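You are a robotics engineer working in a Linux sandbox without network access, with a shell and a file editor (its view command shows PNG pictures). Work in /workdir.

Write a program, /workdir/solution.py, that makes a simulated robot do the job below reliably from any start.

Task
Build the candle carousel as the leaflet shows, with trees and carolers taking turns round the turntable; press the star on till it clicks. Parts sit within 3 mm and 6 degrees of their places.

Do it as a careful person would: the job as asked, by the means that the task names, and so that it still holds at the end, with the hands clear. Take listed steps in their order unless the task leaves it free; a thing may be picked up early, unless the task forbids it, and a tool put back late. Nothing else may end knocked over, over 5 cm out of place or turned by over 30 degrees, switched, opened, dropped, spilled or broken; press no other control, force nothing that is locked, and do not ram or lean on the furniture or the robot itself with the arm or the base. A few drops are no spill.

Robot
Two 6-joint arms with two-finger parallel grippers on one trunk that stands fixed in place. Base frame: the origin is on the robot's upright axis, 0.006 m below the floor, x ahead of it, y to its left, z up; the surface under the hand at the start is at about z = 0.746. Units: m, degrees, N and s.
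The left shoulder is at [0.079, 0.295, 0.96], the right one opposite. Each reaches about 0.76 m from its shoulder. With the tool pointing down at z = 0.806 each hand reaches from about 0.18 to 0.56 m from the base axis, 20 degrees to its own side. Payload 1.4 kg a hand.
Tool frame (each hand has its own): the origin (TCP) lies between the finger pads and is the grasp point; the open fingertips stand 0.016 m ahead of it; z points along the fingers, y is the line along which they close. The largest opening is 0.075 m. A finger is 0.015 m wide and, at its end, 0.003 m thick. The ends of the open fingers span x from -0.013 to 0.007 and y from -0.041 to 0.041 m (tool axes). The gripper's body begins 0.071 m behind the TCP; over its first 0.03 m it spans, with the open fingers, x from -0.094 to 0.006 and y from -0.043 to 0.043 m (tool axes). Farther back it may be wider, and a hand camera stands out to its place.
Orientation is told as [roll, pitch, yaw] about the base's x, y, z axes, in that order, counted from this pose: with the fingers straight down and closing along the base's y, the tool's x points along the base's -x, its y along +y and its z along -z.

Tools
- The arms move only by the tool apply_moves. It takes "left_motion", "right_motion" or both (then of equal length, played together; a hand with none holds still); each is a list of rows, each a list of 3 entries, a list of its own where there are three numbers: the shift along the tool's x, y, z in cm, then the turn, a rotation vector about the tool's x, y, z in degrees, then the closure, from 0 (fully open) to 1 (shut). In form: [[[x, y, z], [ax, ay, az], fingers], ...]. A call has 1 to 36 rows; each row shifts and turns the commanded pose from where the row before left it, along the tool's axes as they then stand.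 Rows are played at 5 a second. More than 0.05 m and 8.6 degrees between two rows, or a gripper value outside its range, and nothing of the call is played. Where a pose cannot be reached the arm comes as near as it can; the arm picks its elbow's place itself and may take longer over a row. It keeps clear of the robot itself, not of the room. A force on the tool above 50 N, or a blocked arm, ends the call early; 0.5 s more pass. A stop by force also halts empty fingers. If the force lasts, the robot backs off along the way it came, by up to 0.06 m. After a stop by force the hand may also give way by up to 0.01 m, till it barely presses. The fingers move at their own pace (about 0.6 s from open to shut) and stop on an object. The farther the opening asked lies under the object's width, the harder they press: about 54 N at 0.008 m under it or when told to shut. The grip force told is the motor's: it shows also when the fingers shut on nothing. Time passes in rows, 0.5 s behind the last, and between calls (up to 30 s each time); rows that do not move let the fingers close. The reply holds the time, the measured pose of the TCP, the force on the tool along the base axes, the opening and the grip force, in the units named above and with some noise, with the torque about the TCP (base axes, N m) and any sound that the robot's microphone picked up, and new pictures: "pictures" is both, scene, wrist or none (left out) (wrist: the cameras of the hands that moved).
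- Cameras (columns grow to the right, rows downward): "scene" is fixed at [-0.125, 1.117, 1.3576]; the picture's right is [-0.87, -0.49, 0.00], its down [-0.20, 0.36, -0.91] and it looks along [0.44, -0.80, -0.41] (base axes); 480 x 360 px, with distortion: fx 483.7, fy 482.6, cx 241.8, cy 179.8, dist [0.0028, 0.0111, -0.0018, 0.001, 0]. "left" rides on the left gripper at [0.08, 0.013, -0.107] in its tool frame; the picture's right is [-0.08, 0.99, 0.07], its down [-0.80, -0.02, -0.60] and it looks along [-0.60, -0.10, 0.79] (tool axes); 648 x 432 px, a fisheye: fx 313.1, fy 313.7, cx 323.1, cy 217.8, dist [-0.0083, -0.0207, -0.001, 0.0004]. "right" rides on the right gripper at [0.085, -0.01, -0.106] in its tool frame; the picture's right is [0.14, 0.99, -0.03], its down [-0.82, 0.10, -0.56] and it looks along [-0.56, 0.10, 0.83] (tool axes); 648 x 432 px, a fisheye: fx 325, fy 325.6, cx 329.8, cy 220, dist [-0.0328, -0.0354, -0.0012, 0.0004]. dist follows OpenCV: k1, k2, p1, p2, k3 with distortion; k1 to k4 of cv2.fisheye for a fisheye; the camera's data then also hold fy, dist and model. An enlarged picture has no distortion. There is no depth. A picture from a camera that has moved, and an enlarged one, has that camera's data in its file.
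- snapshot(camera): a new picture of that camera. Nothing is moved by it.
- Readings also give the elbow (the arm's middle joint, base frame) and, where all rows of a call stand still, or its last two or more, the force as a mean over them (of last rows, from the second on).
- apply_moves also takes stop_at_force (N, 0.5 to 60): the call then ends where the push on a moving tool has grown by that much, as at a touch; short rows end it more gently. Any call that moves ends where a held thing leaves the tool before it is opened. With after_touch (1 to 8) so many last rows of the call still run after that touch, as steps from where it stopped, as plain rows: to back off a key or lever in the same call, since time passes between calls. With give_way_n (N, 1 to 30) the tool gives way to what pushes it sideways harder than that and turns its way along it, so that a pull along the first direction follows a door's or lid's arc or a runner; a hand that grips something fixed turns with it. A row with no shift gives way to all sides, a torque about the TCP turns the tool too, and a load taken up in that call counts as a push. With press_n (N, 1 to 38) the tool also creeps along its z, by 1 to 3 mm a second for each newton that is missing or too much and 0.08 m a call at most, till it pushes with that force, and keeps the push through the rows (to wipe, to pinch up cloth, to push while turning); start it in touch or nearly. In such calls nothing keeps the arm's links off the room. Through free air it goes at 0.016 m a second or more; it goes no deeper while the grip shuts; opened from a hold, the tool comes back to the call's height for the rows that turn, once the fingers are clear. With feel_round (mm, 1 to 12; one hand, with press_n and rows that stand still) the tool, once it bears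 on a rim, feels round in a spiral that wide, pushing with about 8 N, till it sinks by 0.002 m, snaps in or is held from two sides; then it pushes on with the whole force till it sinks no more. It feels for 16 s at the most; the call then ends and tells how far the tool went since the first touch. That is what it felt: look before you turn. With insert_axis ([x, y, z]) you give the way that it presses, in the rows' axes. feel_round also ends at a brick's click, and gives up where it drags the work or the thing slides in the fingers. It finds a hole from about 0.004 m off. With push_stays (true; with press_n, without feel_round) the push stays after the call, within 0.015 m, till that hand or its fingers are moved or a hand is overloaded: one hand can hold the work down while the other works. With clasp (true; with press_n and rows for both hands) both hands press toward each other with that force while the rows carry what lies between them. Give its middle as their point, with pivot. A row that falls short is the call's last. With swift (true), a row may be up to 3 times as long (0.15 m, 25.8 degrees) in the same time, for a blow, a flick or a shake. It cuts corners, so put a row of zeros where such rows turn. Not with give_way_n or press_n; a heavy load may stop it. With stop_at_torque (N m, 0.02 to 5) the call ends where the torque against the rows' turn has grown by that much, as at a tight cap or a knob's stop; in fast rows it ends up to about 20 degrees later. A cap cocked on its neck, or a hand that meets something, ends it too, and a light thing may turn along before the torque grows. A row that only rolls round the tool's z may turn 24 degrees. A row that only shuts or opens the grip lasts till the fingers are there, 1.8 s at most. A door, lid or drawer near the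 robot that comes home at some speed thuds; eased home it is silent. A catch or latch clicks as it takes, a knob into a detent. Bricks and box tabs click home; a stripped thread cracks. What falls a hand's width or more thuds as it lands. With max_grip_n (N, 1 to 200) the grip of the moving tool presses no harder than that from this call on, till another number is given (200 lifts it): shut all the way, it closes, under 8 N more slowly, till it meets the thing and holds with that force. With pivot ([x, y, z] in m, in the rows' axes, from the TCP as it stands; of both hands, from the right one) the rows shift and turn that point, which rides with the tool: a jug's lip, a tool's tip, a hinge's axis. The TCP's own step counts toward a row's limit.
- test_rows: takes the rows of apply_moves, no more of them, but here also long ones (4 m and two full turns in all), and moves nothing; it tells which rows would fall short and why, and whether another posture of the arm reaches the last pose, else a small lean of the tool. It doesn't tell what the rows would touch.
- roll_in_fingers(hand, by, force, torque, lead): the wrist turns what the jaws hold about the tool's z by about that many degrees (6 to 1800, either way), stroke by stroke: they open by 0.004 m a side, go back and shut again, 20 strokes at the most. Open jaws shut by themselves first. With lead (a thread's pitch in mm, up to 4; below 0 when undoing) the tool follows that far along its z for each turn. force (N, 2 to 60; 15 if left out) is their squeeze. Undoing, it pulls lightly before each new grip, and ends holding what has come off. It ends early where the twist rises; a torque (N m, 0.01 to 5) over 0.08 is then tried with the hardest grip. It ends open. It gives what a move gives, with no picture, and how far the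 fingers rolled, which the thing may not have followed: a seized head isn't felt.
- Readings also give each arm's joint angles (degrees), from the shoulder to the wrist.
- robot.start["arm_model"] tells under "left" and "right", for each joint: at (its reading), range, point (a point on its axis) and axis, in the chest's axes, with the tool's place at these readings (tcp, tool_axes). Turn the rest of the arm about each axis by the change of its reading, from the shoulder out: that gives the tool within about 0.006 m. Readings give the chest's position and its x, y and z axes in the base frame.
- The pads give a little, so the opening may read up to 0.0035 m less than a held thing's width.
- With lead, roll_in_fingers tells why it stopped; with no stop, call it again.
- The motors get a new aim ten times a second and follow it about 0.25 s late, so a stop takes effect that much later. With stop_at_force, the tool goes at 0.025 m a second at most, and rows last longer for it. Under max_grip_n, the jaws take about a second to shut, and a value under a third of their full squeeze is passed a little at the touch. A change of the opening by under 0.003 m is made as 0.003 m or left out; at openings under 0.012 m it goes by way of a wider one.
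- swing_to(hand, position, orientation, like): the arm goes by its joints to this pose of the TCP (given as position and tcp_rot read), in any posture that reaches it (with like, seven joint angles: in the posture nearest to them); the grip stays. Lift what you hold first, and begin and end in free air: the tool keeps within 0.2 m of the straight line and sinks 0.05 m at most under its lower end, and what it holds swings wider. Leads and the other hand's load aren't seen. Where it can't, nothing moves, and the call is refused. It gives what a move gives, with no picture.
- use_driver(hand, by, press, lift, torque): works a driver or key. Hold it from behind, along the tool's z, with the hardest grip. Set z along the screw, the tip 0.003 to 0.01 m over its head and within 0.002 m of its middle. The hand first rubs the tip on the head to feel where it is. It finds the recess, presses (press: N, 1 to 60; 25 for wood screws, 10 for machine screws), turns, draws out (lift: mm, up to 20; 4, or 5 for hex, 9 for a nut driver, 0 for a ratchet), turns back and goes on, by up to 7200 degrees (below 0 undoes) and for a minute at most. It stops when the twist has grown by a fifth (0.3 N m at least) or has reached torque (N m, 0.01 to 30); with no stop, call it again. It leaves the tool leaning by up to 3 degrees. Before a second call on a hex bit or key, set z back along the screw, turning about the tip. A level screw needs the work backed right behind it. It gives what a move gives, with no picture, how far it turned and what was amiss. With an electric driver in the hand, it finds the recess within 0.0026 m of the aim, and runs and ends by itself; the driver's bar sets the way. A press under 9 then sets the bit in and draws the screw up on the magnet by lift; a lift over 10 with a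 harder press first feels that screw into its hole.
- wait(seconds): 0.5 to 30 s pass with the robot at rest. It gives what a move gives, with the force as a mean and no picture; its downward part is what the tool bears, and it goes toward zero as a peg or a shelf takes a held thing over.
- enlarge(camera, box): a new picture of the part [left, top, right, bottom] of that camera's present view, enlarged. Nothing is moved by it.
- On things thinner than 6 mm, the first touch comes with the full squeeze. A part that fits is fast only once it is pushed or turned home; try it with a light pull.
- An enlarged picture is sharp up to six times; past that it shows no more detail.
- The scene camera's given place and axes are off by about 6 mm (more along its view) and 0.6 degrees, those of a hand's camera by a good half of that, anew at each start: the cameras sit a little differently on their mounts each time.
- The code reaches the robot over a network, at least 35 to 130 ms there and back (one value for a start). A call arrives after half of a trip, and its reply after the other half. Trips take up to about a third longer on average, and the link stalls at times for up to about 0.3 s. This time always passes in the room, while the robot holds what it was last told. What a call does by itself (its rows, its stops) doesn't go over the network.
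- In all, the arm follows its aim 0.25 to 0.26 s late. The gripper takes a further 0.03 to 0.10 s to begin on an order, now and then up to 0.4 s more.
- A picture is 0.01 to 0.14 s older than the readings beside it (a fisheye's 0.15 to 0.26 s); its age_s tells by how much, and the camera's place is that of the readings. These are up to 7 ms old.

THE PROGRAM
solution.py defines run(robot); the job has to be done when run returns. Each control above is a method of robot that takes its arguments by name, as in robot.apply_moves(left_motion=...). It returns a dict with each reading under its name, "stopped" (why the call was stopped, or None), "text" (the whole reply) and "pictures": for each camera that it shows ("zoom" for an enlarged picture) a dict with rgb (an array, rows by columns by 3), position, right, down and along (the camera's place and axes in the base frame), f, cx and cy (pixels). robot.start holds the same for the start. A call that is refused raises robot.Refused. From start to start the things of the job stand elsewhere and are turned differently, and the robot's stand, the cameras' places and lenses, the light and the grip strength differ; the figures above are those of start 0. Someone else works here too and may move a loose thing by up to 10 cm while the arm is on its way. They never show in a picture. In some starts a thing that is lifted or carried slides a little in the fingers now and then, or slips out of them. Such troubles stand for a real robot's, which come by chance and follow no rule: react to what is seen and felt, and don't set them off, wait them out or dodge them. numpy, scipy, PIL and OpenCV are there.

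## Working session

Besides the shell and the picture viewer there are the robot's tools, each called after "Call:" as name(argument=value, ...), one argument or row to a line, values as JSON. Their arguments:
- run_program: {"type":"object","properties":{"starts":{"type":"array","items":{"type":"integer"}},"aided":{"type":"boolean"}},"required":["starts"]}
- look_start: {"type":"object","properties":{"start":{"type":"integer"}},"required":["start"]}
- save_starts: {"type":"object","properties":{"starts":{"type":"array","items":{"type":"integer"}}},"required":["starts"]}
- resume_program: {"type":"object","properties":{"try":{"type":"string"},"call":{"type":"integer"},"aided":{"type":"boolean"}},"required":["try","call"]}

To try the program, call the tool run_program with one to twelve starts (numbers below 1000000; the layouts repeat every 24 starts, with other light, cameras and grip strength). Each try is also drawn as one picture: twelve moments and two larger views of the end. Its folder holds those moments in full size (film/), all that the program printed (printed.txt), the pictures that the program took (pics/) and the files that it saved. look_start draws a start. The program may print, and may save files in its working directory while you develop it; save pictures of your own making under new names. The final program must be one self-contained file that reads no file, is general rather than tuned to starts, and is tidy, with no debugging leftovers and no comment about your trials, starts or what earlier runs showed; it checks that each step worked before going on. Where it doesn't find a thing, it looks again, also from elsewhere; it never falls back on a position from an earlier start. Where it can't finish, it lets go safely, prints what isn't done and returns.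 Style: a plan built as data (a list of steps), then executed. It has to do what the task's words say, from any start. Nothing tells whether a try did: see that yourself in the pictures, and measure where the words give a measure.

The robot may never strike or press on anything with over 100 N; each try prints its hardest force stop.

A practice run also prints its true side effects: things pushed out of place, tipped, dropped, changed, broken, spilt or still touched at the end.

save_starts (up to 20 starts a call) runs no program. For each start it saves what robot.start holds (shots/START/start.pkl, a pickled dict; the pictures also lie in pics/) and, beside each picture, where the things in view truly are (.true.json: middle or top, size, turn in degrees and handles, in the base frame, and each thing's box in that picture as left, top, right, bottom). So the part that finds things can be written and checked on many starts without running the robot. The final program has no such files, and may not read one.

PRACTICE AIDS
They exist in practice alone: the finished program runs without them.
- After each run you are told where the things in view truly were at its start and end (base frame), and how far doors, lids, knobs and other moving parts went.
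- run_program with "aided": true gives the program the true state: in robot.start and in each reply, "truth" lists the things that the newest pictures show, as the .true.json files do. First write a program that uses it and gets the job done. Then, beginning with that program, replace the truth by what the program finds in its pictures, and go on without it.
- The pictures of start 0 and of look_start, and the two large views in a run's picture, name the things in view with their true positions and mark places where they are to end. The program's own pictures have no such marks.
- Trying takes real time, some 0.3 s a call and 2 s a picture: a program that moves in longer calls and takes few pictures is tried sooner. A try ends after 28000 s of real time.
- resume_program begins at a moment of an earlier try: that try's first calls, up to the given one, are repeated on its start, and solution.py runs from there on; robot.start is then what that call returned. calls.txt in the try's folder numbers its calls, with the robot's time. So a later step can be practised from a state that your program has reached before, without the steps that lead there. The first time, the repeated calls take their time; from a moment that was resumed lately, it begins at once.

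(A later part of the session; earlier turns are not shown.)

```bash
cd /workdir; cat src/j_handling.py
```

```text
# ---------------------------------------------------------------- handling the parts

HOVER = 22
AWKWARD = 6.0


@dataclass(eq=False)
class Seat:
    """Where a part belongs: at a place (mm) on another one.

    gates: the heights (mm) over it at which the part meets a hole or pin; period: the turn between the ways round
    that are right; lean: by how much the part may lean there.
    """
    kind: Kind
    on: Kind
    at: np.ndarray
    gates: tuple
    period: float = 0.0
    lean: float = 6 * DEG

    @property
    def options(self):
        return {"rise": (self.gates[0] + HOVER) * MM, "spacing": self.period}


@dataclass
class Move:
    """A way to take a part somewhere: the tool's pose in the part's frame, and the part's pose at the end."""
    cost: float = np.inf
    arm: Arm = None
    part: Body = None
    grip: np.ndarray = None
    goal: np.ndarray = None
    width: float = 0.0
    stand_off: float = Kind.stand_off


def cheapest(moves):
    return min(moves, key=lambda move: move.cost, default=Move())


def turned_like(frame, other, period):
    """The frame, spun by whole periods (by any angle if the period is 0) to be as like the other as it can."""
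    spin = yaw_of(inverse(frame) @ other)
    return frame @ spun(spin - wrap(spin, period) if period else spin)


def play_of(part):
    """The leeway of a part in its seat."""
    shift, lean = {TURNTABLE: (0.4, 1), SPINDLE: (0.6, 0.5), FAN: (0.8, 2), CROSS: (0.7, 0.4)}.get(part.kind, (0.5, 1))
    spin = 0 if not part.kind.period else 0.7 if part.kind is CROSS else 4
    return leeway(part, shift * MM, np.array([lean, lean, spin]) * DEG)


class Builder(Bench):
    """Picks up parts and puts them in their seats."""

    def __init__(self, robot):
        super().__init__(robot)
        self.seated, self.tried = {}, []

    def bearer(self, seat):
        return next(thing for thing in self.built() if thing.kind is seat.on)

    def pose_of(self, seat):
        return pose(self.bearer(seat).point(seat.at), self.base.world[:3, :3])

    def plan_move(self, arm, part, goal, rise=35 * MM, spacing=None, near=None, grips=None):
        """The best way for an arm to take a part to a pose, or to one spun from it by a multiple of spacing."""
        grips = grips or grips_for(part.kind, self.scale)
        space, alike = self.space(arm, [part], alone=True), spins_apart(spacing or part.kind.period)
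        there = grips.costs_at(space, goal, rise)[:, alike]
        costs = grips.costs + there.min(2)
        costs = costs + grips.costs_at(space, part.world, 40 * MM, np.isfinite(costs))
        for hand, tool in self.tried[:None if near is None else -1]:
            apart = np.abs((part.world @ grips.tools - tool) * [1, 1, 1, 15]).max((-1, -2))
            costs += 3 * (hand == arm.hand) * ramp(apart, 0.7, 0)
        if near is not None:
            costs += 1.5 * np.minimum(np.abs((part.world @ grips.tools - near)[..., :3, :3]).max((-1, -2)), 0.6)
        style, spin = np.unravel_index(costs.argmin(), costs.shape)
        goal = goal @ spun(SPINS[alike[spin, there[style, spin].argmin()]] - SPINS[spin])
        return Move(costs[style, spin], arm, part, grips.tools[style, spin], goal, grips.width, grips.kind.stand_off)

    def approach(self, move, replan):
        """Bring the open hand round a part, looking on the way; gives the move as it is then."""
        arm, part, back = move.arm, move.part, pose(-move.stand_off * UP)
        self.tried.append((arm.hand, part.world @ move.grip))
        for _ in range(3):
            tool = part.world @ move.grip
            arm.asked_opening = min(WIDEST, move.width + FINGER_ROOM + max(0, 2 * self.room(arm, part, tool @ back, move) - 12 * MM))
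            self.travel_with_priority(arm, arm.solve(np.array([tool @ back, tool]))[0])
            self.look_at(arm, part)
            move = replan(tool)
            if move.cost == np.inf:
                raise Trouble(f"there is no room to grip the {part.kind.name}")
            if norm(twist_between(tool, part.world @ move.grip)[3:]) < 20 * DEG:
                break
        else:
            raise Trouble(f"no grip on the {part.kind.name} stays good")
        tool = part.world @ move.grip
        room = min(self.room(arm, part, tool @ pose(-depth * UP), move) for depth in np.arange(0, 50, 8) * MM)
        arm.asked_opening = move.width + FINGER_ROOM + np.clip(room - 5 * MM, -3 * MM, 12 * MM)
        for depth, tolerance in ((0.65 * move.stand_off, 1.5 * MM), (14 * MM, 1.5 * MM), (0, MM)):
            arm.glide(tool @ pose(-depth * UP))
            first = twist_between(arm.tool.world, tool @ pose(-depth * UP))  # dev
            arm.home_in(tool @ pose(-depth * UP), tolerance=tolerance, tries=3)
            note(" approach", first / UNITS, twist_between(arm.tool.world, tool @ pose(-depth * UP)) / UNITS, "room", room / MM)
            if arm.miss(tool @ pose(-depth * UP), (0, 0, 0)) > 5 * MM:
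                arm.glide(tool @ back)
                raise Trouble(f"the hand did not get to the {part.kind.name}")
        return move

    def room(self, arm, part, tool, move):
        """How far the fingers stay from the other parts."""
        balls = finger_balls(round((move.width + FINGER_ROOM) / MM))
        others = [thing for thing in self.things if thing is not part]
        return Space(arm, 0, others).gaps(place(tool, balls[:, :3]), balls[:, 3])

    def close_on(self, move):
        arm, part = move.arm, move.part
        arm.set_fingers(max(move.width - 12 * MM, 0))
        note(" closed", arm.opening / MM, "of", move.width / MM)
        if not -6 * MM < arm.opening - move.width < 5 * MM or arm.opening < 1.5 * MM:
            self.let_go(arm, move.width)
            raise Trouble(f"the fingers missed the {part.kind.name}")
        part.ride_on(arm.tool)
        arm.held, axis = part, part.local[:3, 2]
        held_at = place(part.local, UP * (axis @ -part.local[:3, 3]))
        squared = pose(held_at * [1, 0, 1], turn_onto(axis, unit(axis * [1, 0, 1])))
        part.local = arm.grasp = squared @ pose(-held_at) @ part.local

    def let_go(self, arm, width, stand_off=Kind.stand_off):
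        """Open the fingers a little and draw them back."""
        if arm.held:
            arm.held.ride_on(None)
            arm.held = None
        arm.set_fingers(width + FINGER_ROOM)
        arm.glide(arm.tool.world @ pose(-stand_off * UP), 0.08)

    def tool_for(self, arm, goal):
        return goal @ inverse(arm.held.local)

    def pick_up(self, move, goal, **options):
        move = self.approach(move, lambda near: self.plan_move(move.arm, move.part, goal, near=near, **options))
        self.close_on(move)
        move.arm.glide(shifted(move.arm.tool.world, 42 * MM * UP), 0.07)
        return move

    def watch(self, worker, poses):
        """Have the other hand's camera look from aside at where the held part will be, in each of these poses."""
        def rate(outlook, _):
            way, own = outlook.camera.position - middle, place(tools[0], worker.mount[:3, 3]) - middle
            crossing = abs(np.cross(unit(way * [1, 1, 0]), unit(own * [1, 1, 0]))[2])
            seen = np.split(outlook.shows(np.concatenate(groups), blockers), np.cumsum([len(g) for g in groups[:-1]]))
            foot, whole, base = (each.mean() for each in seen)
            return (4 * foot + 4 * whole) * (0.4 + 0.6 * crossing) + 3 * base - 4 * norm(way) - 2 * abs(unit(way)[2] - 0.55)

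        part, tools = worker.held, self.tool_for(worker, poses)
        middle = (2 * poses[:, :3, 3].mean(0) + self.base.position) / 3 + 15 * MM * UP
        groups = [place(poses, ring_of(5, 0.009)).reshape(-1, 3), place(poses, part.skeleton()[:16]).reshape(-1, 3),
                  self.base.point(np.r_[SOCKETS, CUPS, octagon(100)] + 33 * UP)]
        postures = worker.solve(np.r_[tools, tools[-1:] @ pose(-part.kind.stand_off * UP)])[0]
        blockers = [thing for thing in self.things if thing.kind in KIT and thing is not part] + [worker.bulk(postures[0])]
        with suppress(NoWay):
            self.take_view(self.other(worker), middle, (0.21, 0.27, 0.34), rate, worker.sweep(postures))

    def sight_build(self, arms, focus):
        """Pictures from these hands of the build round some points; the hands' places are learnt from them."""
        built, pictures = self.built(), []
        marks = np.concatenate([place(thing.world, thing.skeleton()) for thing in built])
        for arm in arms:
            seen = marks[arm.outlook(arm.tool).shows(marks, [self.other(arm).bulk()])]
            if len(seen) > 20:
                nearest = seen[np.argsort(norm(seen - focus.mean(0)))[:max(70, len(marks) // 2)]]
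                pictures.append(self.picture(arm, np.r_[focus, nearest]))
        before = [arm.tool.world for arm in self.arms]  # dev
        loose = {picture.camera.parent: leeway(picture.camera.parent, 3 * MM, 0.7 * DEG) for picture in pictures}
        loose.update({thing: play_of(thing) for thing in built[1:]})
        fit = Fit(pictures, built, loose, self.things)
        for picture in pictures:
            fit.seek(picture, built, 14 * MM)
        fit.settle(4 * MM, 3 * MM, 2 * MM, 1.2 * MM, 0.8 * MM)
        note("  build", len(pictures), fit.support(*built), [twist_between(b, a.tool.world) / UNITS for a, b in zip(self.arms, before)])
        if pictures and fit.support(*built) < 0.35:
            fit.undo()
            raise Trouble("the base is not where it was")
        for arm in arms:
            arm.trust_tool()
        return fit

    def sight_load(self, arm):
        """See how the held part sits in the fingers and over the build."""
        part, trials = arm.held, []
        wobble = (3 if part.kind.facings else 0.7) * DEG
        pictures = self.sight_build([arm, self.other(arm)], part.hull()).pictures
        was = part.local  # dev
        slips = itertools.product((0, -8, 8, -17, 17, -28, 28), (0, -7, 7, -15, 15) if part.kind.period else (0,))
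        for (swing, spin), reach in [((0, 0), 6 * MM)] + [(slip, 16 * MM) for slip in sorted(slips, key=norm)[:25]]:
            part.local = pitched(swing * DEG) @ arm.grasp @ spun(spin * DEG)
            twists = leeway(part, (reach / 3, 0.6 * MM, reach / 3), (wobble, 4.4 * reach, wobble),
                            arm.tool.position, arm.tool.world[:3, :3])
            if part.kind.period:
                twists = np.c_[twists, leeway(part, 0, (0, 0, 4 * DEG))]
            fit = Fit(pictures, [part], {part: twists}, self.things)
            for picture in pictures:
                fit.seek(picture, [part], reach)
            fit.settle(4 * MM, 3 * MM, 2 * MM, 1.4 * MM, MM, 0.7 * MM)
            trials.append((fit.support(part) - 0.05 * bool(trials), part.local))
            if trials[-1][0] > 1.3 * part.kind.contrast:
                break
        support, part.local = max(trials, key=lambda trial: trial[0])
        note("  load", [t[0] for t in trials], twist_between(was, part.local) / UNITS)
        if support < 0.65 * part.kind.contrast:
            part.local = arm.grasp
            raise Trouble(f"the {part.kind.name} is not seen in the fingers")
        if norm(place(part.local, part.corners) - place(arm.grasp, part.corners)).max() > 5 * MM:
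            arm.grasp = part.local

    def key_points(self, part):
        """Points of a held part, in the tool's frame, that have to be in the right place."""
        radius = {CROSS: 50, BASE: 40}.get(part.kind, 12 * bool(part.kind.period))
        return place(part.local, np.r_[ring_of(4, radius), [30 * UP]] * MM)

    def bring(self, arm, goal, tolerance=MM, tries=3, speed=0.05):
        """Take the held part straight to a pose."""
        arm.glide(self.tool_for(arm, goal), speed)
        first = twist_between(arm.held.world, goal)  # dev
        arm.home_in(self.tool_for(arm, goal), self.key_points(arm.held), tolerance, tries)
        note(" bring", first / UNITS, twist_between(arm.held.world, goal) / UNITS, arm.force)

    def line_up(self, arm, goal):
        """Bring the held part to the pose that goal() gives, and look till it is seen there."""
        for _ in range(4):
            self.bring(arm, goal())
            self.sight_load(arm)
            note(" lined up", twist_between(arm.held.world, goal()) / UNITS)
            if arm.miss(self.tool_for(arm, goal()), self.key_points(arm.held)) < 1.6 * MM:
                return

    def pass_gate(self, arm, over, gate, stop):
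        """Lower the held part through a hole's mouth to the height stop, circling more widely at each try."""
        for radius in (0, 1.5 * MM, 2.5 * MM, 2.5 * MM, 3.5 * MM):
            self.line_up(arm, lambda: over(gate + 5))
            heights = np.r_[np.linspace(gate + 2, gate - 3, 13 if radius else 2), np.linspace(gate - 5, stop, 4)]
            wrist = forward(arm.hand, arm.joints)[3, :3, 3] - arm.held.position
            aside = radius * heading(1.25 * np.arange(len(heights))) + 2.5 * MM * unit(wrist) * [1, 1, 0]
            poses = shifted(np.array([over(height) for height in heights]), aside * (heights > gate - 5)[:, None])
            arm.follow([arm.solve(self.tool_for(arm, poses))[0]], [0.018 if radius else 0.025])
            self.sight_load(arm)
            note(" home", radius / MM, twist_between(arm.held.world, over(max(stop, 0))) / UNITS)
            off = arm.held.position - over(gate)[:3, 3]
            if off[2] < -2.2 * MM - min(norm(off[:2]), 2.5 * MM):
                return
            self.bring(arm, over(gate + 10), tries=0)
        self.bring(arm, shifted(arm.held.world, 15 * MM * UP), tries=0)
        raise Trouble(f"the {arm.held.kind.name} did not go in")

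    def insert(self, move, seat):
        """Carry the held part over its seat, line it up by sight, and lower it till it is home."""
        def over(height):
            return pose(self.pose_of(seat)[:3, 3] + height * MM * self.scale * UP, move.goal[:3, :3])

        arm = move.arm
        poses = np.array([over(seat.gates[0] + HOVER), over(seat.gates[-1])])
        self.watch(arm, poses)
        self.sight_build([self.other(arm)], poses[:, :3, 3])
        if self.travel_with_priority(arm, arm.solve(self.tool_for(arm, poses))[0]):
            self.watch(arm, poses)
        self.sight_load(arm)
        for gate, stop in zip(seat.gates, [*np.add(seat.gates[1:], 15), -2]):
            self.pass_gate(arm, over, gate, stop)
        self.let_go(arm, move.width)

    def measure(self, seat, part):
        """How far a part that has been let go is seen from its seat, as a twist."""
        part.ride_on(None)
        pictures = self.sight_build(self.arms, part.hull()).pictures
        angles = np.array([3, 3, 4 * bool(part.kind.period)]) * DEG
        fit = Fit(pictures, [part], {part: leeway(part, 3 * MM, angles)}, self.things)
        for picture in pictures:
            fit.seek(picture, [part], 9 * MM)
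        fit.settle(3 * MM, 2 * MM, 1.4 * MM, MM, 0.7 * MM)
        off = twist_between(turned_like(self.pose_of(seat), part.world, seat.period), part.world)
        note("SEATED", part.kind.name, off / UNITS, fit.support(part), "at", self.base.own(part.position) / MM)
        if fit.support(part) < 0.65 * part.kind.contrast:
            raise Trouble(f"the {part.kind.name} is not seen in its place")
        if norm(off[:2]) > 3 * MM or off[2] > 3.5 * MM or norm(off[3:5]) > seat.lean:
            raise Trouble(f"the {part.kind.name} does not sit right")
        part.ride_on(self.bearer(seat))
        return off

    def move_to_seat(self, parts, seat):
        return cheapest(self.plan_move(arm, part, self.pose_of(seat), **seat.options) for arm in self.arms for part in parts)

    def next_move(self, seats):
        """The seat to fill next and the move that fills it: strays on the base go first, far seats, and easy moves."""
        parts = [part for part in self.loose() if any(part.kind is seat.kind for seat in seats)]
        parts = [part for part in parts if norm((part.middle - self.base.position)[:2]) < 0.11] or parts
        seats, options = [seat for seat in seats if any(part.kind is seat.kind for part in parts)], []
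        for seat in sorted(seats, key=lambda each: -norm(self.pose_of(each)[:3, 3] - SHOULDER["left"])):
            options.append((seat, self.move_to_seat([part for part in parts if part.kind is seat.kind], seat)))
            if options[-1][1].cost < AWKWARD:
                break
        return min(options, key=lambda option: option[1].cost)

    def fill(self, *seats):
        """Put a part in each of these seats."""
        for _ in range(3 * len(seats) + 1):
            empty = [seat for seat in seats if seat not in self.seated]
            if not empty:
                return
            seat, move = self.next_move(empty)
            checkpoint(self)
            detour = self.plan_detour(move.part, seat) if move.cost > AWKWARD else Move()
            if detour.cost < move.cost:
                note("STAGE", seat.kind.name, detour.arm.hand, detour.cost, "for", move.cost)
                detour = self.pick_up(detour, detour.goal)
                self.put_down(detour.arm, detour.goal, detour.width)
                continue
            if move.cost == np.inf:
                break
            note("MOVE", seat.kind.name, seat.at, move.arm.hand, move.cost, "tilt", np.arccos(-move.grip[2, 2]) / DEG)
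            move = self.pick_up(move, self.pose_of(seat), **seat.options)
            self.insert(move, seat)
            move.part.world = turned_like(self.pose_of(seat), move.part.world, 0)
            self.measure(seat, move.part)
            self.seated[seat], self.tried = move.part, []
        raise Trouble(f"no hand can take the {seat.kind.name} to its place")

    def handy_place(self):
        """The free place for the base that is best for both hands to work at."""
        spots = place(self.base.world, np.c_[tuple(grid(np.arange(-17, 1) * 0.01, np.arange(-12, 13) * 0.005, [0]))])
        left, right = (norm((spots - SHOULDER[hand])[:, :2]) for hand in HANDS)
        costs = np.maximum(np.minimum(left, right), 0.43) + 0.5 * np.maximum(left, 0.47)
        parts = np.concatenate([place(thing.world, thing.skeleton()) for thing in self.things[1:]])
        for points, weight in ((self.boards, 0.001), (parts, 0.03)):
            points = np.c_[points[:, :2], np.full(len(points), self.table + 5 * MM)]
            for k, shift in enumerate(spots - self.base.position):
                gaps = self.base.solids[0].distance(self.base.own(points - shift))
                costs[k] += weight * (ramp(gaps, 22 * MM, 0) ** 2).sum()
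        shifts = spots - self.base.position
        return shifts[np.argmin(costs + 0.1 * norm(shifts) + 0.02 * (norm(shifts) > MM))]

    def set_out_base(self):
        """Lift the base by its bearing to where both hands reach all of it."""
        shift = np.zeros(3) if self.seated else self.handy_place()
        note("BASE", self.base.position * 1000, shift / MM)
        if norm(shift) < MM:
            return
        checkpoint(self)
        goal = shifted(self.base.world, shift)
        move = cheapest(self.plan_move(arm, self.base, goal, spacing=360 * DEG) for arm in self.arms)
        if move.cost == np.inf:
            raise Trouble("no hand can take the base")
        arm = move.arm
        note("MOVE base", arm.hand, move.cost, "tilt", np.arccos(-move.grip[2, 2]) / DEG)
        move = self.approach(move, lambda near: self.plan_move(arm, self.base, goal, spacing=360 * DEG, near=near))
        start = self.base.world
        self.close_on(move)
        arm.bear(BASE_WEIGHT * UP, self.base.position)
        self.bring(arm, shifted(start, 12 * MM * UP), 3 * MM, 1, 0.03)
        self.bring(arm, shifted(goal, 12 * MM * UP), tries=0)
        self.bring(arm, shifted(goal, -3 * MM * UP), tries=0, speed=0.02)
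        self.let_go(arm, move.width)
        self.find_base_again()
        note("BASE at", twist_between(goal, self.base.world) / UNITS)

    def inspect(self):
        """See from two sides whether the parts are still in their seats, and forget those that are not."""
        middle = np.mean([thing.middle for thing in self.built()], 0)
        for arm in self.arms:
            with suppress(NoWay):
                self.view_from_elsewhere(arm, middle, [])
        fit = self.sight_build(self.arms, np.concatenate([thing.hull() for thing in self.built()]))
        note("INSPECT", [(part.kind.name, fit.support(part), fit.misses(part)) for part in self.seated.values()])
        gone = [part for part in self.seated.values() if fit.misses(part)]
        for seat, part in list(self.seated.items()):
            if part in gone or part.parent in gone:
                gone.append(self.seated.pop(seat))
                part.ride_on(None)
        return not gone

    def empty_hands(self):
        for arm in self.arms:
            if arm.held and arm.opening > arm.asked_opening + 2 * MM:
                self.set_down(arm)
            elif arm.held:
                arm.held.ride_on(None)
                arm.held = None
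        for arm in self.arms * 2:
            with suppress(NoWay):
                self.stand_by(arm)

    def locate_base(self):
        """Find the base; when it has been found before, see also what is still on it."""
        if not self.calibrated:
            return self.get_bearings()
        self.keep_out[1:] = [Body(None, ROUND_THE_BASE, local=self.base.world)]
        self.find_base_again()
        if self.seated:
            self.inspect()

    def free_spots(self, radius):
        """Places on the bare table or on the rack's board with so much room round them."""
        spots = self.spots(0.03)
        spots = spots[(np.abs(place(inverse(self.zone), spots)[:, :2] + (0.06, 0)) < (0.15, 0.49)).all(1)]
        spots = spots[cdist(spots, self.boards).min(1) > radius]
        for rack in (thing for thing in self.things if thing.kind is RACK):
            spots = np.r_[spots, rack.point(np.c_[tuple(grid((-60, -30), (-70, -35, 0), (6,)))])]
        others = Space(None, 0, [thing for thing in self.things if thing.parent is None] + [SHELF])
        gaps = others.gaps(spots[:, None] + np.r_[ring_of(12, radius), ring_of(6, radius / 2)] + 11 * MM * UP, 0.0)
        return spots[gaps > 9 * MM]

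    def resting(self, part, spot, rotation):
        lowest = (part.corners * part.scale @ rotation.swapaxes(-1, -2))[..., 2].min(-1, keepdims=True)
        return pose(spot - lowest * UP - rotation @ part.own(part.middle) * part.scale * [1, 1, 0], rotation)

    def put_down(self, arm, goal, width):
        """Leave the held part at a pose on a level top."""
        tools = self.tool_for(arm, np.array([shifted(goal, 35 * MM * UP), goal]))
        self.travel_with_priority(arm, arm.solve(tools)[0])
        self.bring(arm, shifted(goal, 8 * MM * UP), 2 * MM, 2)
        self.bring(arm, shifted(goal, -7 * MM * UP), 3 * MM, 0, 0.025)
        self.let_go(arm, width)

    def set_down(self, arm):
        """Leave the held part wherever there is room, standing or lying."""
        part, spots = arm.held, self.free_spots(0.03 + np.ptp(arm.held.corners, axis=0).max() / 2)
        if part is self.base:
            return self.let_go(arm, arm.opening)
        facing = spun(-np.arctan2(-part.local[1, 0], part.local[1, 1]))
        yaws, leans = grid(SPINS, np.array([1, -1] if part.kind is SPINDLE else [0, 1, -1]) * part.kind.fallen)
        goals = self.resting(part, spots[:, None], (spun(yaws) @ pitched(leans) @ facing)[:, :3, :3])
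        joints, room = arm.solve(self.tool_for(arm, goals))
        good = room > 0.15
        if good.any():
            gaps = self.space(arm, alone=True).clearance(joints[good], arm.opening + FINGER_ROOM, 10 * MM)
            costs = (travel_time(joints, arm.joints) + 2 * np.abs(leans))[good] - 0.3 * gaps / MM
            for goal in goals[good][gaps > -2 * MM][np.argsort(costs[gaps > -2 * MM])[:40:8]]:
                with suppress(NoWay):
                    return self.put_down(arm, goal, arm.opening)
        raise Trouble(f"there is no place to leave the {part.kind.name}")

    def plan_detour(self, part, seat):
        """A move that lays a part down anew, where it is easier to take to its seat; its cost is that of both moves."""
        spots = self.free_spots(0.015 + np.ptp(part.corners, axis=0).max() / 2)
        spots = spots[peaks(spots, -norm(spots[:, :2] - (0.36, 0.15)), 0.07, 6)]
        turns = spun(SPINS[::2]) @ pitched(part.kind.fallen) if lean_of(part.world) > 45 * DEG else [pose()]
        best, index = Move(), self.things.index(part)
        for spot, frame in itertools.product(spots, turns):
            there = Body(part.kind, part.solids, self.scale, self.resting(part, spot, frame[:3, :3]))
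            self.things[index] = there
            second = self.move_to_seat([there], seat)
            self.things[index] = part
            if second.cost + 1 < best.cost:
                first = cheapest(self.plan_move(arm, part, there.world) for arm in self.arms)
                best = cheapest([best, replace(first, cost=first.cost + second.cost)])
        return best

    def has_clicked(self):
        return any(word in arm.heard for arm in self.arms for word in ("click", "snap"))

    def press_star(self, seat):
        """Pinch the star from above, with the wrist over it, and push it straight down till it clicks."""
        if self.has_clicked():
            return
        star, grips = self.seated[seat], Grips(STAR_BY_ITS_FACES, self.scale, range(-54, 35, 4))
        grips.costs += 600 * (place(grips.tools, WRIST[None])[..., 0, :2] ** 2).sum(-1)
        move = cheapest(self.plan_move(arm, star, star.world, grips=grips) for arm in self.arms)
        if move.cost == np.inf:
            raise Trouble("no hand can press the star")
        arm = move.arm
        checkpoint(self)
        note("PRESS", arm.hand, move.cost, "lever", norm(place(move.grip, WRIST)[:2]) / MM)
        move = self.approach(move, lambda near: self.plan_move(arm, star, star.world, near=near, grips=grips))
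        arm.set_fingers(0)
        note(" pinched", arm.opening / MM, arm.joints / DEG)
        rest = arm.tool.world
        for force in range(6, 39, 3):
            if arm.opening > 2 * MM and not self.has_clicked():
                arm.bear(-force * UP, star.middle)
                arm.play([arm.motors_for(arm.solve(rest)[0])] * 3)
                note(" press", force, arm.force, twist_between(rest, arm.tool.world) / UNITS, arm.heard)
        arm.bear(0 * UP, star.middle)
        arm.play([arm.motors_for(arm.solve(shifted(rest, -2 * MM * UP))[0])] * 3)
        self.let_go(arm, move.width + FINGER_ROOM, move.stand_off)
        self.measure(seat, star)
        if not self.has_clicked():
            raise Trouble("the star did not click")

    def approve(self):
        if not self.inspect():
            raise Trouble("a part has left its seat")
```

```bash
cd /workdir; cat src/i_bench.py src/k_plan.py src/g_finding.py
```

```text
# ---------------------------------------------------------------- getting to know the bench

ROUND_THE_BASE = [box((125, 900), (-900, 900), (0, 170), spun(angle)) for angle in np.arange(4) * 90 * DEG]
LEAFLET = [Block([(x, y, z) for y in (-340, 340) for x, z in ((135, 0), (600, 0), (190, 300), (600, 300))])]


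class Bench:
    """The arms and all that is known about the things on the table."""

    def __init__(self, robot):
        self.arms = [Arm(robot, hand) for hand in HANDS]
        self.calibrated, self.table, self.scale, self.zone = False, 0.74, 1.0, pose()
        self.base = Body(BASE, BASE.solids, local=pose((0.48, 0, self.table)))
        self.things, self.boards = [], np.zeros((0, 3))
        self.keep_out = [Body(None, [box((0, 1000), (-800, 800), (700, 915))])]

    def other(self, arm):
        return self.arms[arm is self.arms[0]]

    def built(self):
        """The base and what has been put on it."""
        return [thing for thing in self.things if self.base in thing.chain()]

    def loose(self):
        return [thing for thing in self.things if thing.parent is None and thing.kind in KIT]

    def space(self, arm, without=(), alone=False, also=()):
        bodies = [thing for thing in self.things if thing not in without and thing is not arm.held] + list(also)
        return Space(arm, self.table, bodies + self.keep_out + [SHELF] + ([] if alone else [self.other(arm).bulk()]))

    def picture(self, arm, points=None):
        picture, other = arm.picture(points), self.other(arm)
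        picture.screens += [other.bulk(), gripper(other.tool, other.opening)]
        return picture

    def spots(self, spacing):
        """Places on the table where parts may be."""
        x, y = grid(np.arange(-0.3, 0.12, spacing), np.arange(-0.55, 0.55, spacing))
        return place(self.zone, np.c_[x, y, 0 * x])

    def travel(self, arm, goal):
        stations, narrow = self.space(arm).route(goal, max(arm.opening, arm.asked_opening), arm.load())
        arm.drift = np.zeros(6)
        arm.follow(stations, np.where(narrow, 0.09, 0.22 if arm.held is None else 0.16))

    def travel_with_priority(self, arm, goals):
        """Go to the first of these postures; the other arm makes way for all of them. Tells whether it had to."""
        other = self.other(arm)
        if Space(arm, 0, [other.bulk()]).gaps(*arm.balls(goals, WIDEST, load=arm.load())).min() > 25 * MM:
            with suppress(NoWay):
                self.travel(arm, goals[0])
                return False
        rests = other.rests()
        gaps = Space(other, 0, arm.sweep(goals)).gaps(*other.balls(rests, WIDEST), 2 * WIDE_BERTH)
        self.travel(other, rests[gaps.round(3).argmax()])
        self.travel(arm, goals[0])
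        return True

    def stand_by(self, arm, opening=WIDEST):
        if travel_time(arm.rests(), arm.joints).min() > 0.1:
            self.travel(arm, arm.rests()[0])
        if arm.held is None and arm.asked_opening != opening:
            arm.set_fingers(opening)

    def take_view(self, arm, target, distances, rate, also=()):
        """Take an arm to the view of a target that is rated best."""
        joints = self.space(arm, also=also).viewpoints(target, distances)
        merits = np.array([rate(arm.outlook(Frame(tool)), posture)
                           for posture, tool in zip(joints, tool_pose(arm.hand, joints))])
        for k in np.argsort(0.15 * travel_time(joints, arm.joints) - merits)[:6]:
            with suppress(NoWay):
                self.travel(arm, joints[k])
                return arm.set_fingers(WIDEST) if arm.asked_opening < WIDEST else None
        raise NoWay(f"the {arm.hand} arm has no place to look from")

    def view_from_elsewhere(self, arm, target, earlier):
        """Take the arm to a view of the target in a posture that differs from the earlier ones."""
        def rate(outlook, posture):
            way = outlook.camera.position - target
            novelty = min([2.2] + [travel_time(posture, before) for before in earlier])
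            return novelty + 4 * outlook.shows(around, [blocker]).mean() + 5 * min(unit(way)[2], 0.7) - 4 * norm(way)

        blocker, around = self.other(arm).bulk(), target + np.r_[ring_of(6, 0.07), [0 * UP]]
        self.take_view(arm, target, np.arange(0.2, 0.5, 0.04), rate)

    def find_mount(self, arm):
        """Find where the camera sits by the look of the fingers."""
        picture = arm.picture(place(arm.tool.world, np.array([(0, -45, 35), (0, 45, 35), (6, 0, -50)]) * MM))
        fingers = Body(None, picture.screens[0].solids[:4], parent=arm.tool)
        picture.screens = []
        fit = Fit([picture], [fingers], {picture.camera: leeway(picture.camera, 3.5 * MM, 0.3 * DEG)})
        fit.seek(picture, [fingers], 9 * MM).settle(4 * MM, 3 * MM, 2 * MM, 1 * MM, 0.5 * MM)
        if fit.support(fingers) > 0.3:
            arm.mount = picture.camera.local
        return fit.support(fingers)

    def sight_base(self, arm, reach):
        """The base's pose in the camera's frame, as if of nominal size, or None."""
        base = Body(BASE, BASE.solids, self.scale, self.base.world)
        picture = arm.picture(base.point(ring_of(8, 125) + 15 * UP))
        fit = Fit([picture], [base], {base: leeway(base, 10 * MM, 3 * DEG)}, [self.other(arm).bulk()])
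        fit.seek(picture, [base], reach).settle(6 * MM, 4 * MM, 3 * MM, 2 * MM, MM, MM)
        if fit.support(base) > 0.45:
            seen = inverse(picture.camera.world) @ base.world
            return arm, arm.motors - arm.play_taken, pose(seen[:3, 3] / self.scale, seen[:3, :3])
        return None

    def calibrate(self, sightings, mounts):
        """Find the joints' errors, the kit's size and the base's place that explain the sightings."""
        def adopt(values):
            for arm, mount, own in zip(self.arms, mounts, values[5:].reshape(2, -1)):
                arm.errors = USUAL_ERRORS + own[:8] * ERROR_SPREAD
                arm.mount = nudged(pose(), own[8:] * np.repeat([0.6 * MM, 0.35 * DEG], 3)) @ mount
            self.scale = self.base.scale = 1 + 0.05 * values[4]
            self.table = 0.74 + 0.012 * values[2]
            self.base.world = pose((*values[:2], self.table)) @ spun(10 * values[3])

        def misfit(values):
            adopt(values)
            twists = []
            for arm, motors, seen in sightings:
                camera = tool_pose(arm.hand, motors + arm.slack(motors)) @ arm.mount
                base = camera @ pose(seen[:3, 3] * self.scale, seen[:3, :3])
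                twists += [(base[:3, 3] - self.base.position) / MM, base[:2, 2] / (0.25 * DEG),
                           [wrap(yaw_of(base) - 10 * values[3], BASE.period) / (0.25 * DEG)]]
            return np.concatenate(twists + [values])

        guess = np.r_[self.base.position[:2], 0, yaw_of(self.base.world) / 10, np.zeros(29)]
        result = least_squares(misfit, guess, method="lm", max_nfev=4 * 34)
        adopt(result.x)
        for arm in self.arms:
            arm.refresh()
        return result.fun

    def get_bearings(self):
        """Find the base, and learn from views of it where the hands and their cameras truly are."""
        for arm in self.arms:
            self.stand_by(arm, 0.03)
        for arm in self.arms:
            self.find_mount(arm)
        mounts, sightings = [arm.mount for arm in self.arms], []
        for arm in self.arms[::-1]:
            self.stand_by(self.other(arm))
            postures, count = [], 0
            while count < 5:
                if len(postures) > 10:
                    raise Trouble("the base was not found")
                if postures:
                    aside = np.array([0.03, 0.13 * (-1) ** len(postures), 0]) * (count < 3)
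                    self.view_from_elsewhere(arm, self.base.position + aside, postures)
                postures.append(arm.joints)
                if not count and spot_base(arm.picture(), self.base) < FAINTLY_SEEN:
                    continue
                sighting = self.sight_base(arm, 30 * MM)
                if sighting:
                    count += 1
                    sightings.append(sighting)
                    self.calibrate(sightings, mounts)
                if count > 2:
                    self.zone = pose(self.base.position) @ spun(wrap(yaw_of(self.base.world), BASE.period))
                    self.keep_out = [Body(None, solids, local=self.zone) for solids in (LEAFLET, ROUND_THE_BASE)]
                    self.things = [self.base]
        self.base.world, self.calibrated = self.zone, True

    def find_base_again(self):
        """Find the base anew; what is on it goes with it."""
        base, postures = self.base, []
        for arm in self.arms * 2:
            probe = Body(BASE, BASE.solids, self.scale, pose((*base.position[:2], self.table)))
            self.stand_by(self.other(arm))
            self.view_from_elsewhere(arm, probe.position, postures)
            postures.append(arm.joints)
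            if spot_base(self.picture(arm), probe) >= FAINTLY_SEEN:
                yaw = yaw_of(base.world) + wrap(yaw_of(probe.world) - yaw_of(base.world), BASE.period)
                base.world = pose((*probe.position[:2], self.table)) @ spun(yaw)
                picture = self.picture(arm, base.point(octagon(110)))
                loose = {base: leeway(base, (8 * MM, 8 * MM, 0), (0, 0, 3 * DEG)), arm.tool: leeway(arm.tool, MM, 0.3 * DEG)}
                fit = Fit([picture], [base], loose, self.things).seek(picture, [base], 15 * MM)
                if fit.settle(6 * MM, 4 * MM, 3 * MM, 2 * MM, MM).support(base) > 0.45:
                    return
        raise Trouble("the base was not found")

    def look_over(self, points, pictures):
        """Add the picture that adds most to what the earlier ones show of these points."""
        def quality(picture):
            ways = picture.camera.position - points
            steepness = ramp(unit(ways)[:, 2], 0.3, 0.6) * (1 - 0.5 * ramp(unit(ways)[:, 2], 0.9, 1))
            return picture.shows(points, blockers) * ramp(norm(ways), 0.6, 0.25) * steepness, unit(ways)

        def rate(outlook, _):
            worth, ways = quality(outlook)
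            for before, old_ways in earlier:
                worth = worth * (1 - before * ramp(norm(ways - old_ways), 0.7, 0))
            return 8 * np.average(worth, weights=need * near)

        blockers = [thing for thing in self.things if thing.kind is not RACK]
        earlier = [quality(picture) for picture in pictures]
        need = np.prod([np.ones(len(points))] + [1 - 0.7 * worth for worth, _ in earlier], 0)
        close = np.exp(-(cdist(points, points) / 0.2) ** 2)
        near = close[np.argmax(close @ need)]
        target = np.average(points, 0, need * near)
        for arm in sorted(self.arms, key=lambda each: norm(SHOULDER[each.hand] - target)):
            if self.other(arm).bulk().distance(target + 0.15 * UP[None], np.ones(1)) < 0.15:
                self.stand_by(self.other(arm))
            with suppress(NoWay):
                self.take_view(arm, target, (0.25, 0.31, 0.38), rate)
                return pictures.append(self.picture(arm))
        raise NoWay("there is no place to look from")

    def missing(self):
        kinds = [thing.kind for thing in self.things]
        return [kind for kind, count in KIT.items() for _ in range(count - kinds.count(kind))]

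    def take_stock(self):
        """Look the table over till every part that is not built in has been found."""
        pictures, hints = [], self.loose()
        self.things = [thing for thing in self.things if thing not in hints]
        self.keep_out += hints
        x, y, z = grid(np.arange(-0.24, 0.07, 0.06), np.arange(-0.45, 0.46, 0.06), (0.02, 0.09))
        points, spots = place(self.zone, np.c_[x, y, z]), self.spots(3 * MM)
        for side in [y > 0.1] * 4 + [np.abs(y) < 0.1] * 2 * bool(hints) + [y < -0.1] * 2:
            self.look_over(points[side], pictures)
        radii = norm(self.base.own(spots))
        heights = np.select([(radii < 0.047) & bool(self.seated), radii < 0.1], [36 * MM * self.scale, 17 * MM], 4 * MM)
        for least in np.linspace(CLEARLY_SEEN, BARELY_SEEN, 7):
            if not any(thing.kind is RACK for thing in self.things):
                self.things += find_rack(pictures, spots, self.scale)
            sightings = find_parts(pictures, self.missing(), self.things, hints, spots + np.outer(heights, UP), self.scale)
            self.things += [sighting.body for sighting in sightings if sighting.merit > least]
            note("stock", len(pictures), [(s.body.kind.name, round(s.merit, 2)) for s in sightings if s.merit < .8 or least < .75], len(self.missing()))
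            if not self.missing():
                break
            doubtful = [sighting.body.middle for sighting in sightings if sighting.merit <= least]
            if doubtful:
                around = np.r_[ring_of(4, 0.02), ring_of(4, 0.02) + 0.03 * UP]
                self.look_over(np.concatenate([middle + around for middle in doubtful]), pictures)
            if len(doubtful) < len(self.missing()):
                self.look_over(points, pictures)
        else:
            raise Trouble(f"the {self.missing()[0].name} was not found")
        del self.keep_out[1:]
        spots = self.spots(8 * MM)
        amount, seen = np.sum([picture.sample("warm", spots) for picture in pictures], 0)
        self.boards = spots[(amount > 0.75 * seen) & (norm(spots - self.base.position) > 0.125)]

    def look_at(self, arm, part):
        """Learn from close by where the hand is among the things, and just how a part lies."""
        whole = self.picture(arm)
        near = [thing for thing in self.things if norm(thing.middle - part.middle) < 0.25
                and share_in_sight(whole, thing, self.things) > 0.2]
        if part not in near:
            raise Trouble(f"the {part.kind.name} is out of sight")
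        loose = {thing: leeway(thing, 1.5 * MM, 0) for thing in near if thing.parent is None and thing.kind is not RACK}
        fit = Fit([whole], near, {arm.tool: leeway(arm.tool, 4 * MM, 0.6 * DEG), **loose}, self.things)
        before = arm.tool.world  # dev
        fit.seek(whole, near, 14 * MM).settle(4 * MM, 3 * MM, 2 * MM, 1.5 * MM)
        note("  near", [(t.kind.name[:3], fit.support(t), paint_score([whole], t.kind.marks, t.world[None], t.scale)[0]) for t in near if share_in_sight(whole, t, self.things) > 0.7 and (fit.support(t) < t.kind.contrast or paint_score([whole], t.kind.marks, t.world[None], t.scale)[0] < .15)])
        for thing in near:
            if thing in self.loose() and fit.misses(thing):
                raise Trouble(f"the {thing.kind.name} has been moved")
        arm.trust_tool()
        close = self.picture(arm, part.hull())
        upright = lean_of(part.world) < 8 * DEG and part.kind not in (TURNTABLE, CROSS, FAN)
        angles = np.array([0.7, 0.7, 5 * bool(part.kind.period)] if upright else [4, 4, 5]) * DEG
        was = part.world  # dev
        fit = Fit([close], [part], {part: leeway(part, (3 * MM, 3 * MM, 2 * MM), angles, part.middle)}, self.things)
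        fit.seek(close, [part], 7 * MM).settle(3 * MM, 2 * MM, 1.5 * MM, MM, 0.7 * MM)
        note("look", part.kind.name, "tool", twist_between(before, arm.tool.world) / UNITS, "part", twist_between(was, part.world) / UNITS, fit.support(part))
        if fit.support(part) < 0.3 + 0.4 * part.kind.contrast:
            raise Trouble(f"the {part.kind.name} is not where it was")


# ---------------------------------------------------------------- the plan

@dataclass
class Step:
    """A step of the job. Its action leaves out whatever is done already, so the plan can be gone through again."""
    name: str
    action: callable
    seats: tuple = ()


TOP = Seat(STAR, FAN, 33 * UP, (7.8,), 45 * DEG, lean=15 * DEG)
PLAN = [
    Step("free the hands", Builder.empty_hands),
    Step("find the base", Builder.locate_base),
    Step("find the parts", Builder.take_stock),
    Step("set out the base", Builder.set_out_base),
    Step("set the turntable in the bearing", Builder.fill, [Seat(TURNTABLE, BASE, 18.6 * UP, (11.7,), 90 * DEG)]),
    Step("put carolers and trees on the pegs in turns", Builder.fill,
         [Seat(kind, TURNTABLE, peg + 18 * UP, (8,)) for kind, peg in zip((CAROLER, TREE) * 2, PEGS)]),
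    Step("stand the pillars in the sockets", Builder.fill, [Seat(PILLAR, BASE, at + 18.2 * UP, (13.2,)) for at in SOCKETS]),
    Step("lay the cross on the pillars", Builder.fill, [Seat(CROSS, BASE, 132.8 * UP, (13.2,), 90 * DEG)]),
    Step("lower the spindle through the cross", Builder.fill, [Seat(SPINDLE, BASE, 36.9 * UP, (119.6, 23.7))]),
    Step("stand the candles in the cups", Builder.fill, [Seat(CANDLE, BASE, at + 18.8 * UP, (12.7,)) for at in CUPS]),
    Step("put the fan on the spindle", Builder.fill, [Seat(FAN, SPINDLE, 140 * UP, (15.8,), 45 * DEG)]),
    Step("put the star on the fan", Builder.fill, [TOP]),
    Step("press the star on till it clicks", Builder.press_star, [TOP]),
    Step("look the carousel over", Builder.approve),
    Step("take the hands clear", Builder.empty_hands),
]
FRUITLESS_ROUNDS = 4


def carry_out(builder, steps, mishaps):
    """Do the steps in their order till one fails; gives those that are not done."""
    for index, step in enumerate(steps):
        try:
            step.action(builder, *step.seats)
        except mishaps as mishap:
            print(f"Could not {step.name}: {mishap}.")
            note("TROUBLE", step.name, ":", mishap)
            checkpoint(builder)
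            return steps[index:]
    return []


def run(robot):
    builder, mishaps = Builder(robot), (Trouble, robot.Refused)
    builder = RESUMED or builder  # dev
    fruitless, most_seated = 0, 0
    while fruitless < FRUITLESS_ROUNDS:
        undone = carry_out(builder, PLAN, mishaps)
        if not undone:
            return print("The carousel is built.")
        fruitless = 0 if len(builder.seated) > most_seated else fruitless + 1
        most_seated = max(most_seated, len(builder.seated))
    carry_out(builder, PLAN[-1:], mishaps)
    print("Not done: " + "; ".join(step.name for step in undone) + ".")


# ---------------------------------------------------------------- finding things

FAINTLY_SEEN = 0.36
CLEARLY_SEEN, BARELY_SEEN = 0.75, 0.45


def paint_score(pictures, marks, poses, scale):
    """How well the pictures show a part's colours at each of these poses."""
    result = np.zeros(len(poses))
    for mark in marks:
        for sign, spots in ((1, mark.inside * MM * scale), (-1, mark.outside * MM * scale)):
            amount, seen = 0, 0.15 * max(len(spots), 1)
            for picture in pictures:
                side = unit(np.cross(poses[:, :3, 2], picture.camera.position - poses[:, :3, 3]))
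                steps = np.stack([np.cross(side, poses[:, :3, 2]), side], 1)
                values, weights = picture.sample(mark.colour, place(poses, spots[:, :3]) + spots[:, 3:] @ steps)
                amount, seen = amount + values.sum(1), seen + weights.sum(1)
            result += sign * amount / seen
    return result / len(marks)


def spot_base(picture, base):
    """Put the base where a picture of a roughly known camera shows it; gives the share of its edges seen."""
    x, y, z = grid(np.arange(0.25, 0.75, 0.008), np.arange(-0.35, 0.35, 0.008), base.position[2:])
    spots = np.c_[x, y, z]
    best = (0.99 * FAINTLY_SEEN, base.world)
    for k in peaks(spots, paint_score([picture], BASE.marks, pose(spots), base.scale), 0.06, 3):
        trials = []
        for yaw in np.arange(0, 90, 9) * DEG:
            base.world = pose(spots[k]) @ spun(yaw)
            fit = Fit([picture], [base], {base: leeway(base, (0.02, 0.02, 0), 0)}).seek(picture, [base], 20 * MM)
            trials.append((fit.score, base.world))
        for _, base.world in sorted(trials, key=lambda trial: -trial[0])[:3]:
            fit = Fit([picture], [base], {base: leeway(base, 12 * MM, 3 * DEG)})
            fit.settle(8 * MM, 6 * MM, 4 * MM, 3 * MM, 2 * MM, 2 * MM)
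            best = max(best, (fit.support(base), base.world), key=lambda trial: trial[0])
        if best[0] > 0.55:
            break
    base.world = best[1]
    return best[0]


@lru_cache(None)
def resting_poses(kind, lean):
    """The poses of a part that rests on a level top at this lean, with the middle of its first mark over the origin."""
    spins = np.arange(0, kind.period, 90 * DEG if kind is STAR else 7.5 * DEG) if kind in (STAR, CROSS) else [0]
    yaw, spin = grid(np.arange(0, 360 if lean else 1, 15) * DEG, spins)
    poses = spun(yaw) @ pitched(lean) @ spun(spin)
    key = place(poses, kind.marks[0].inside[:, :3]).mean(1) * MM
    lowest = place(poses, Body(kind, kind.solids).corners)[..., 2].min(1)
    return shifted(poses, -np.c_[key[:, :2], lowest]), key[0, 2] - lowest[0]


def likely_poses(pictures, kind, lean, spots, scale, count):
    """A few poses for each of the places whose colours are most like those of a part."""
    rests, height = resting_poses(kind, lean)
    front = kind.marks[0].inside[0, 3] * MM * np.cos(lean)
    amount, seen = np.sum([p.sample(kind.marks[0].colour, spots + height * scale * UP
                                    + front * unit((p.camera.position - spots) * [1, 1, 0])) for p in pictures], 0)
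    share = amount / (seen + 0.6)
    best = np.argsort(-share)[:min(15000 // len(rests), (share > 0.15).sum())]
    poses = (pose(spots[best])[:, None] @ rests).reshape(-1, 4, 4)
    scores = paint_score(pictures, kind.marks, poses, scale)
    middles, found = place(poses, kind.solids[0].middle[None])[:, 0], []
    for k in peaks(middles, np.where(scores > 0.15, scores, -np.inf), 0.025 if lean else 0.014, count):
        near = np.flatnonzero((norm(middles - middles[k]) < 0.025) & (scores > scores[k] - 0.2))
        apart = 0.3 if kind is TURNTABLE else 0.7
        found += list(poses[near[peaks(poses[near, :3, 2], scores[near], apart, 4)] if lean else [k]])
    return found


def share_in_sight(picture, body, others=()):
    corners = place(body.world, body.corners[::1 + len(body.corners) // 40] * body.scale)
    return picture.shows(corners, [other for other in others if other is not body]).mean()


class Sighting:
    """A resting part fitted to pictures whose cameras may each be a little off. Its merit is about 1 if it is real."""

    def __init__(self, pictures, body, others=(), reach=7 * MM):
        pictures = [p for p in pictures if p.grain(body.position) < 1.9 * MM and share_in_sight(p, body, others) > 0.3]
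        upright = lean_of(body.world) < 8 * DEG and body.kind is not TURNTABLE
        angles = np.array([1, 1, 10 * (len(body.solids) > 1)] if upright else [5, 5, 10]) * DEG
        loose = {body: leeway(body, (8 * MM, 8 * MM, 3 * MM), angles, body.middle)}
        loose.update({picture.camera: leeway(picture.camera, 0.2 * reach, reach / 1.5) for picture in pictures})
        mounts = [picture.camera.local for picture in pictures]
        fit = Fit(pictures, [body], loose, others)
        for picture in pictures:
            fit.seek(picture, [body], reach)
        fit.settle(0.55 * reach, 0.4 * reach).try_spins(body).settle(3 * MM, 2 * MM, 1.5 * MM)
        colour = paint_score(pictures, body.kind.marks, body.world[None], body.scale)[0]
        counts = [len(trace.points) for trace in fit.traces]
        edges = [trace.picture.edge_score(trace.pixels, trace.normals, 0) @ rarity(trace.normals) for trace in fit.traces]
        self.merit = np.dot(edges, counts) / (sum(counts) + 8) / body.kind.contrast * np.sqrt(ramp(colour, 0, 0.7))
        if body.kind in (SPINDLE, CANDLE) and not upright:
            self.merit *= 0.8
        self.body, self.mounts = body, {picture: picture.camera.local for picture in pictures}
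        for picture, mount in zip(pictures, mounts):
            picture.camera.local = mount

    def adopt(self):
        for picture, mount in self.mounts.items():
            picture.camera.local = mount
        return self.body


def find_rack(pictures, spots, scale):
    poses = (pose(spots[::11])[:, None] @ spun(np.arange(-36, 37, 4) * DEG)).reshape(-1, 4, 4)
    scores = paint_score(pictures, RACK.marks, poses, scale)
    guesses = poses[peaks(place(poses, [(0.1, 0.1, 0), (-0.1, -0.1, 0)]).reshape(-1, 6), scores, 0.02, 5)]
    best = max((Sighting(pictures, Body(RACK, RACK.solids, scale, guess), reach=16 * MM) for guess in guesses),
               key=lambda each: each.merit)
    return [best.adopt()] if best.merit > BARELY_SEEN else []


def overlap(body, other):
    """Whether two bodies reach well into each other."""
    small, large = sorted((body, other), key=lambda each: np.ptp(each.corners, axis=0).max())
    core = small.middle + np.outer((-10 * MM, 0, 10 * MM), small.world[:3, 2])
    return large.distance(core, np.ones(3)).min() < 3 * MM


def find_parts(pictures, wanted, known, hints, spots, scale):
    """Look for the wanted kinds of parts where the hints were, and over these spots; gives their sightings."""
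    def take(sightings, least):
        for sighting in sorted(sightings, key=lambda each: -each.merit):
            body = sighting.body
            if sighting.merit > least and body.kind in wanted and not any(overlap(body, part) for part in parts):
                wanted.remove(body.kind)
                parts.append(sighting.adopt())
                found.append(sighting)
        for picture in pictures:
            picture.blank([part for part in parts if not (hints and part.kind in (BASE, TURNTABLE))])

    wanted, parts, found = list(wanted), [body for body in known if body.kind is not RACK], []
    take([], 0)
    expected = [Sighting(pictures, hint, known + hints) for hint in hints]
    for sighting in expected:
        sighting.merit *= 1.35
    take(expected, CLEARLY_SEEN)
    singly = [pictures] + [[picture] for picture in pictures[-6:]]
    for groups, fallen, least in (([pictures], (0,), CLEARLY_SEEN), ([pictures], (0, 1), CLEARLY_SEEN),
                                  (singly, (0, 1), BARELY_SEEN)):
        for kind in dict.fromkeys(wanted):
            guesses = [guess for group in groups for lean in np.unique(np.multiply(fallen, kind.fallen)) for guess
                       in likely_poses(group, kind, lean, spots, scale, wanted.count(kind) + 2 * (group is pictures))]
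            take([Sighting(pictures, Body(kind, kind.solids, scale, guess), known + parts) for guess in guesses], least)
    return found
```

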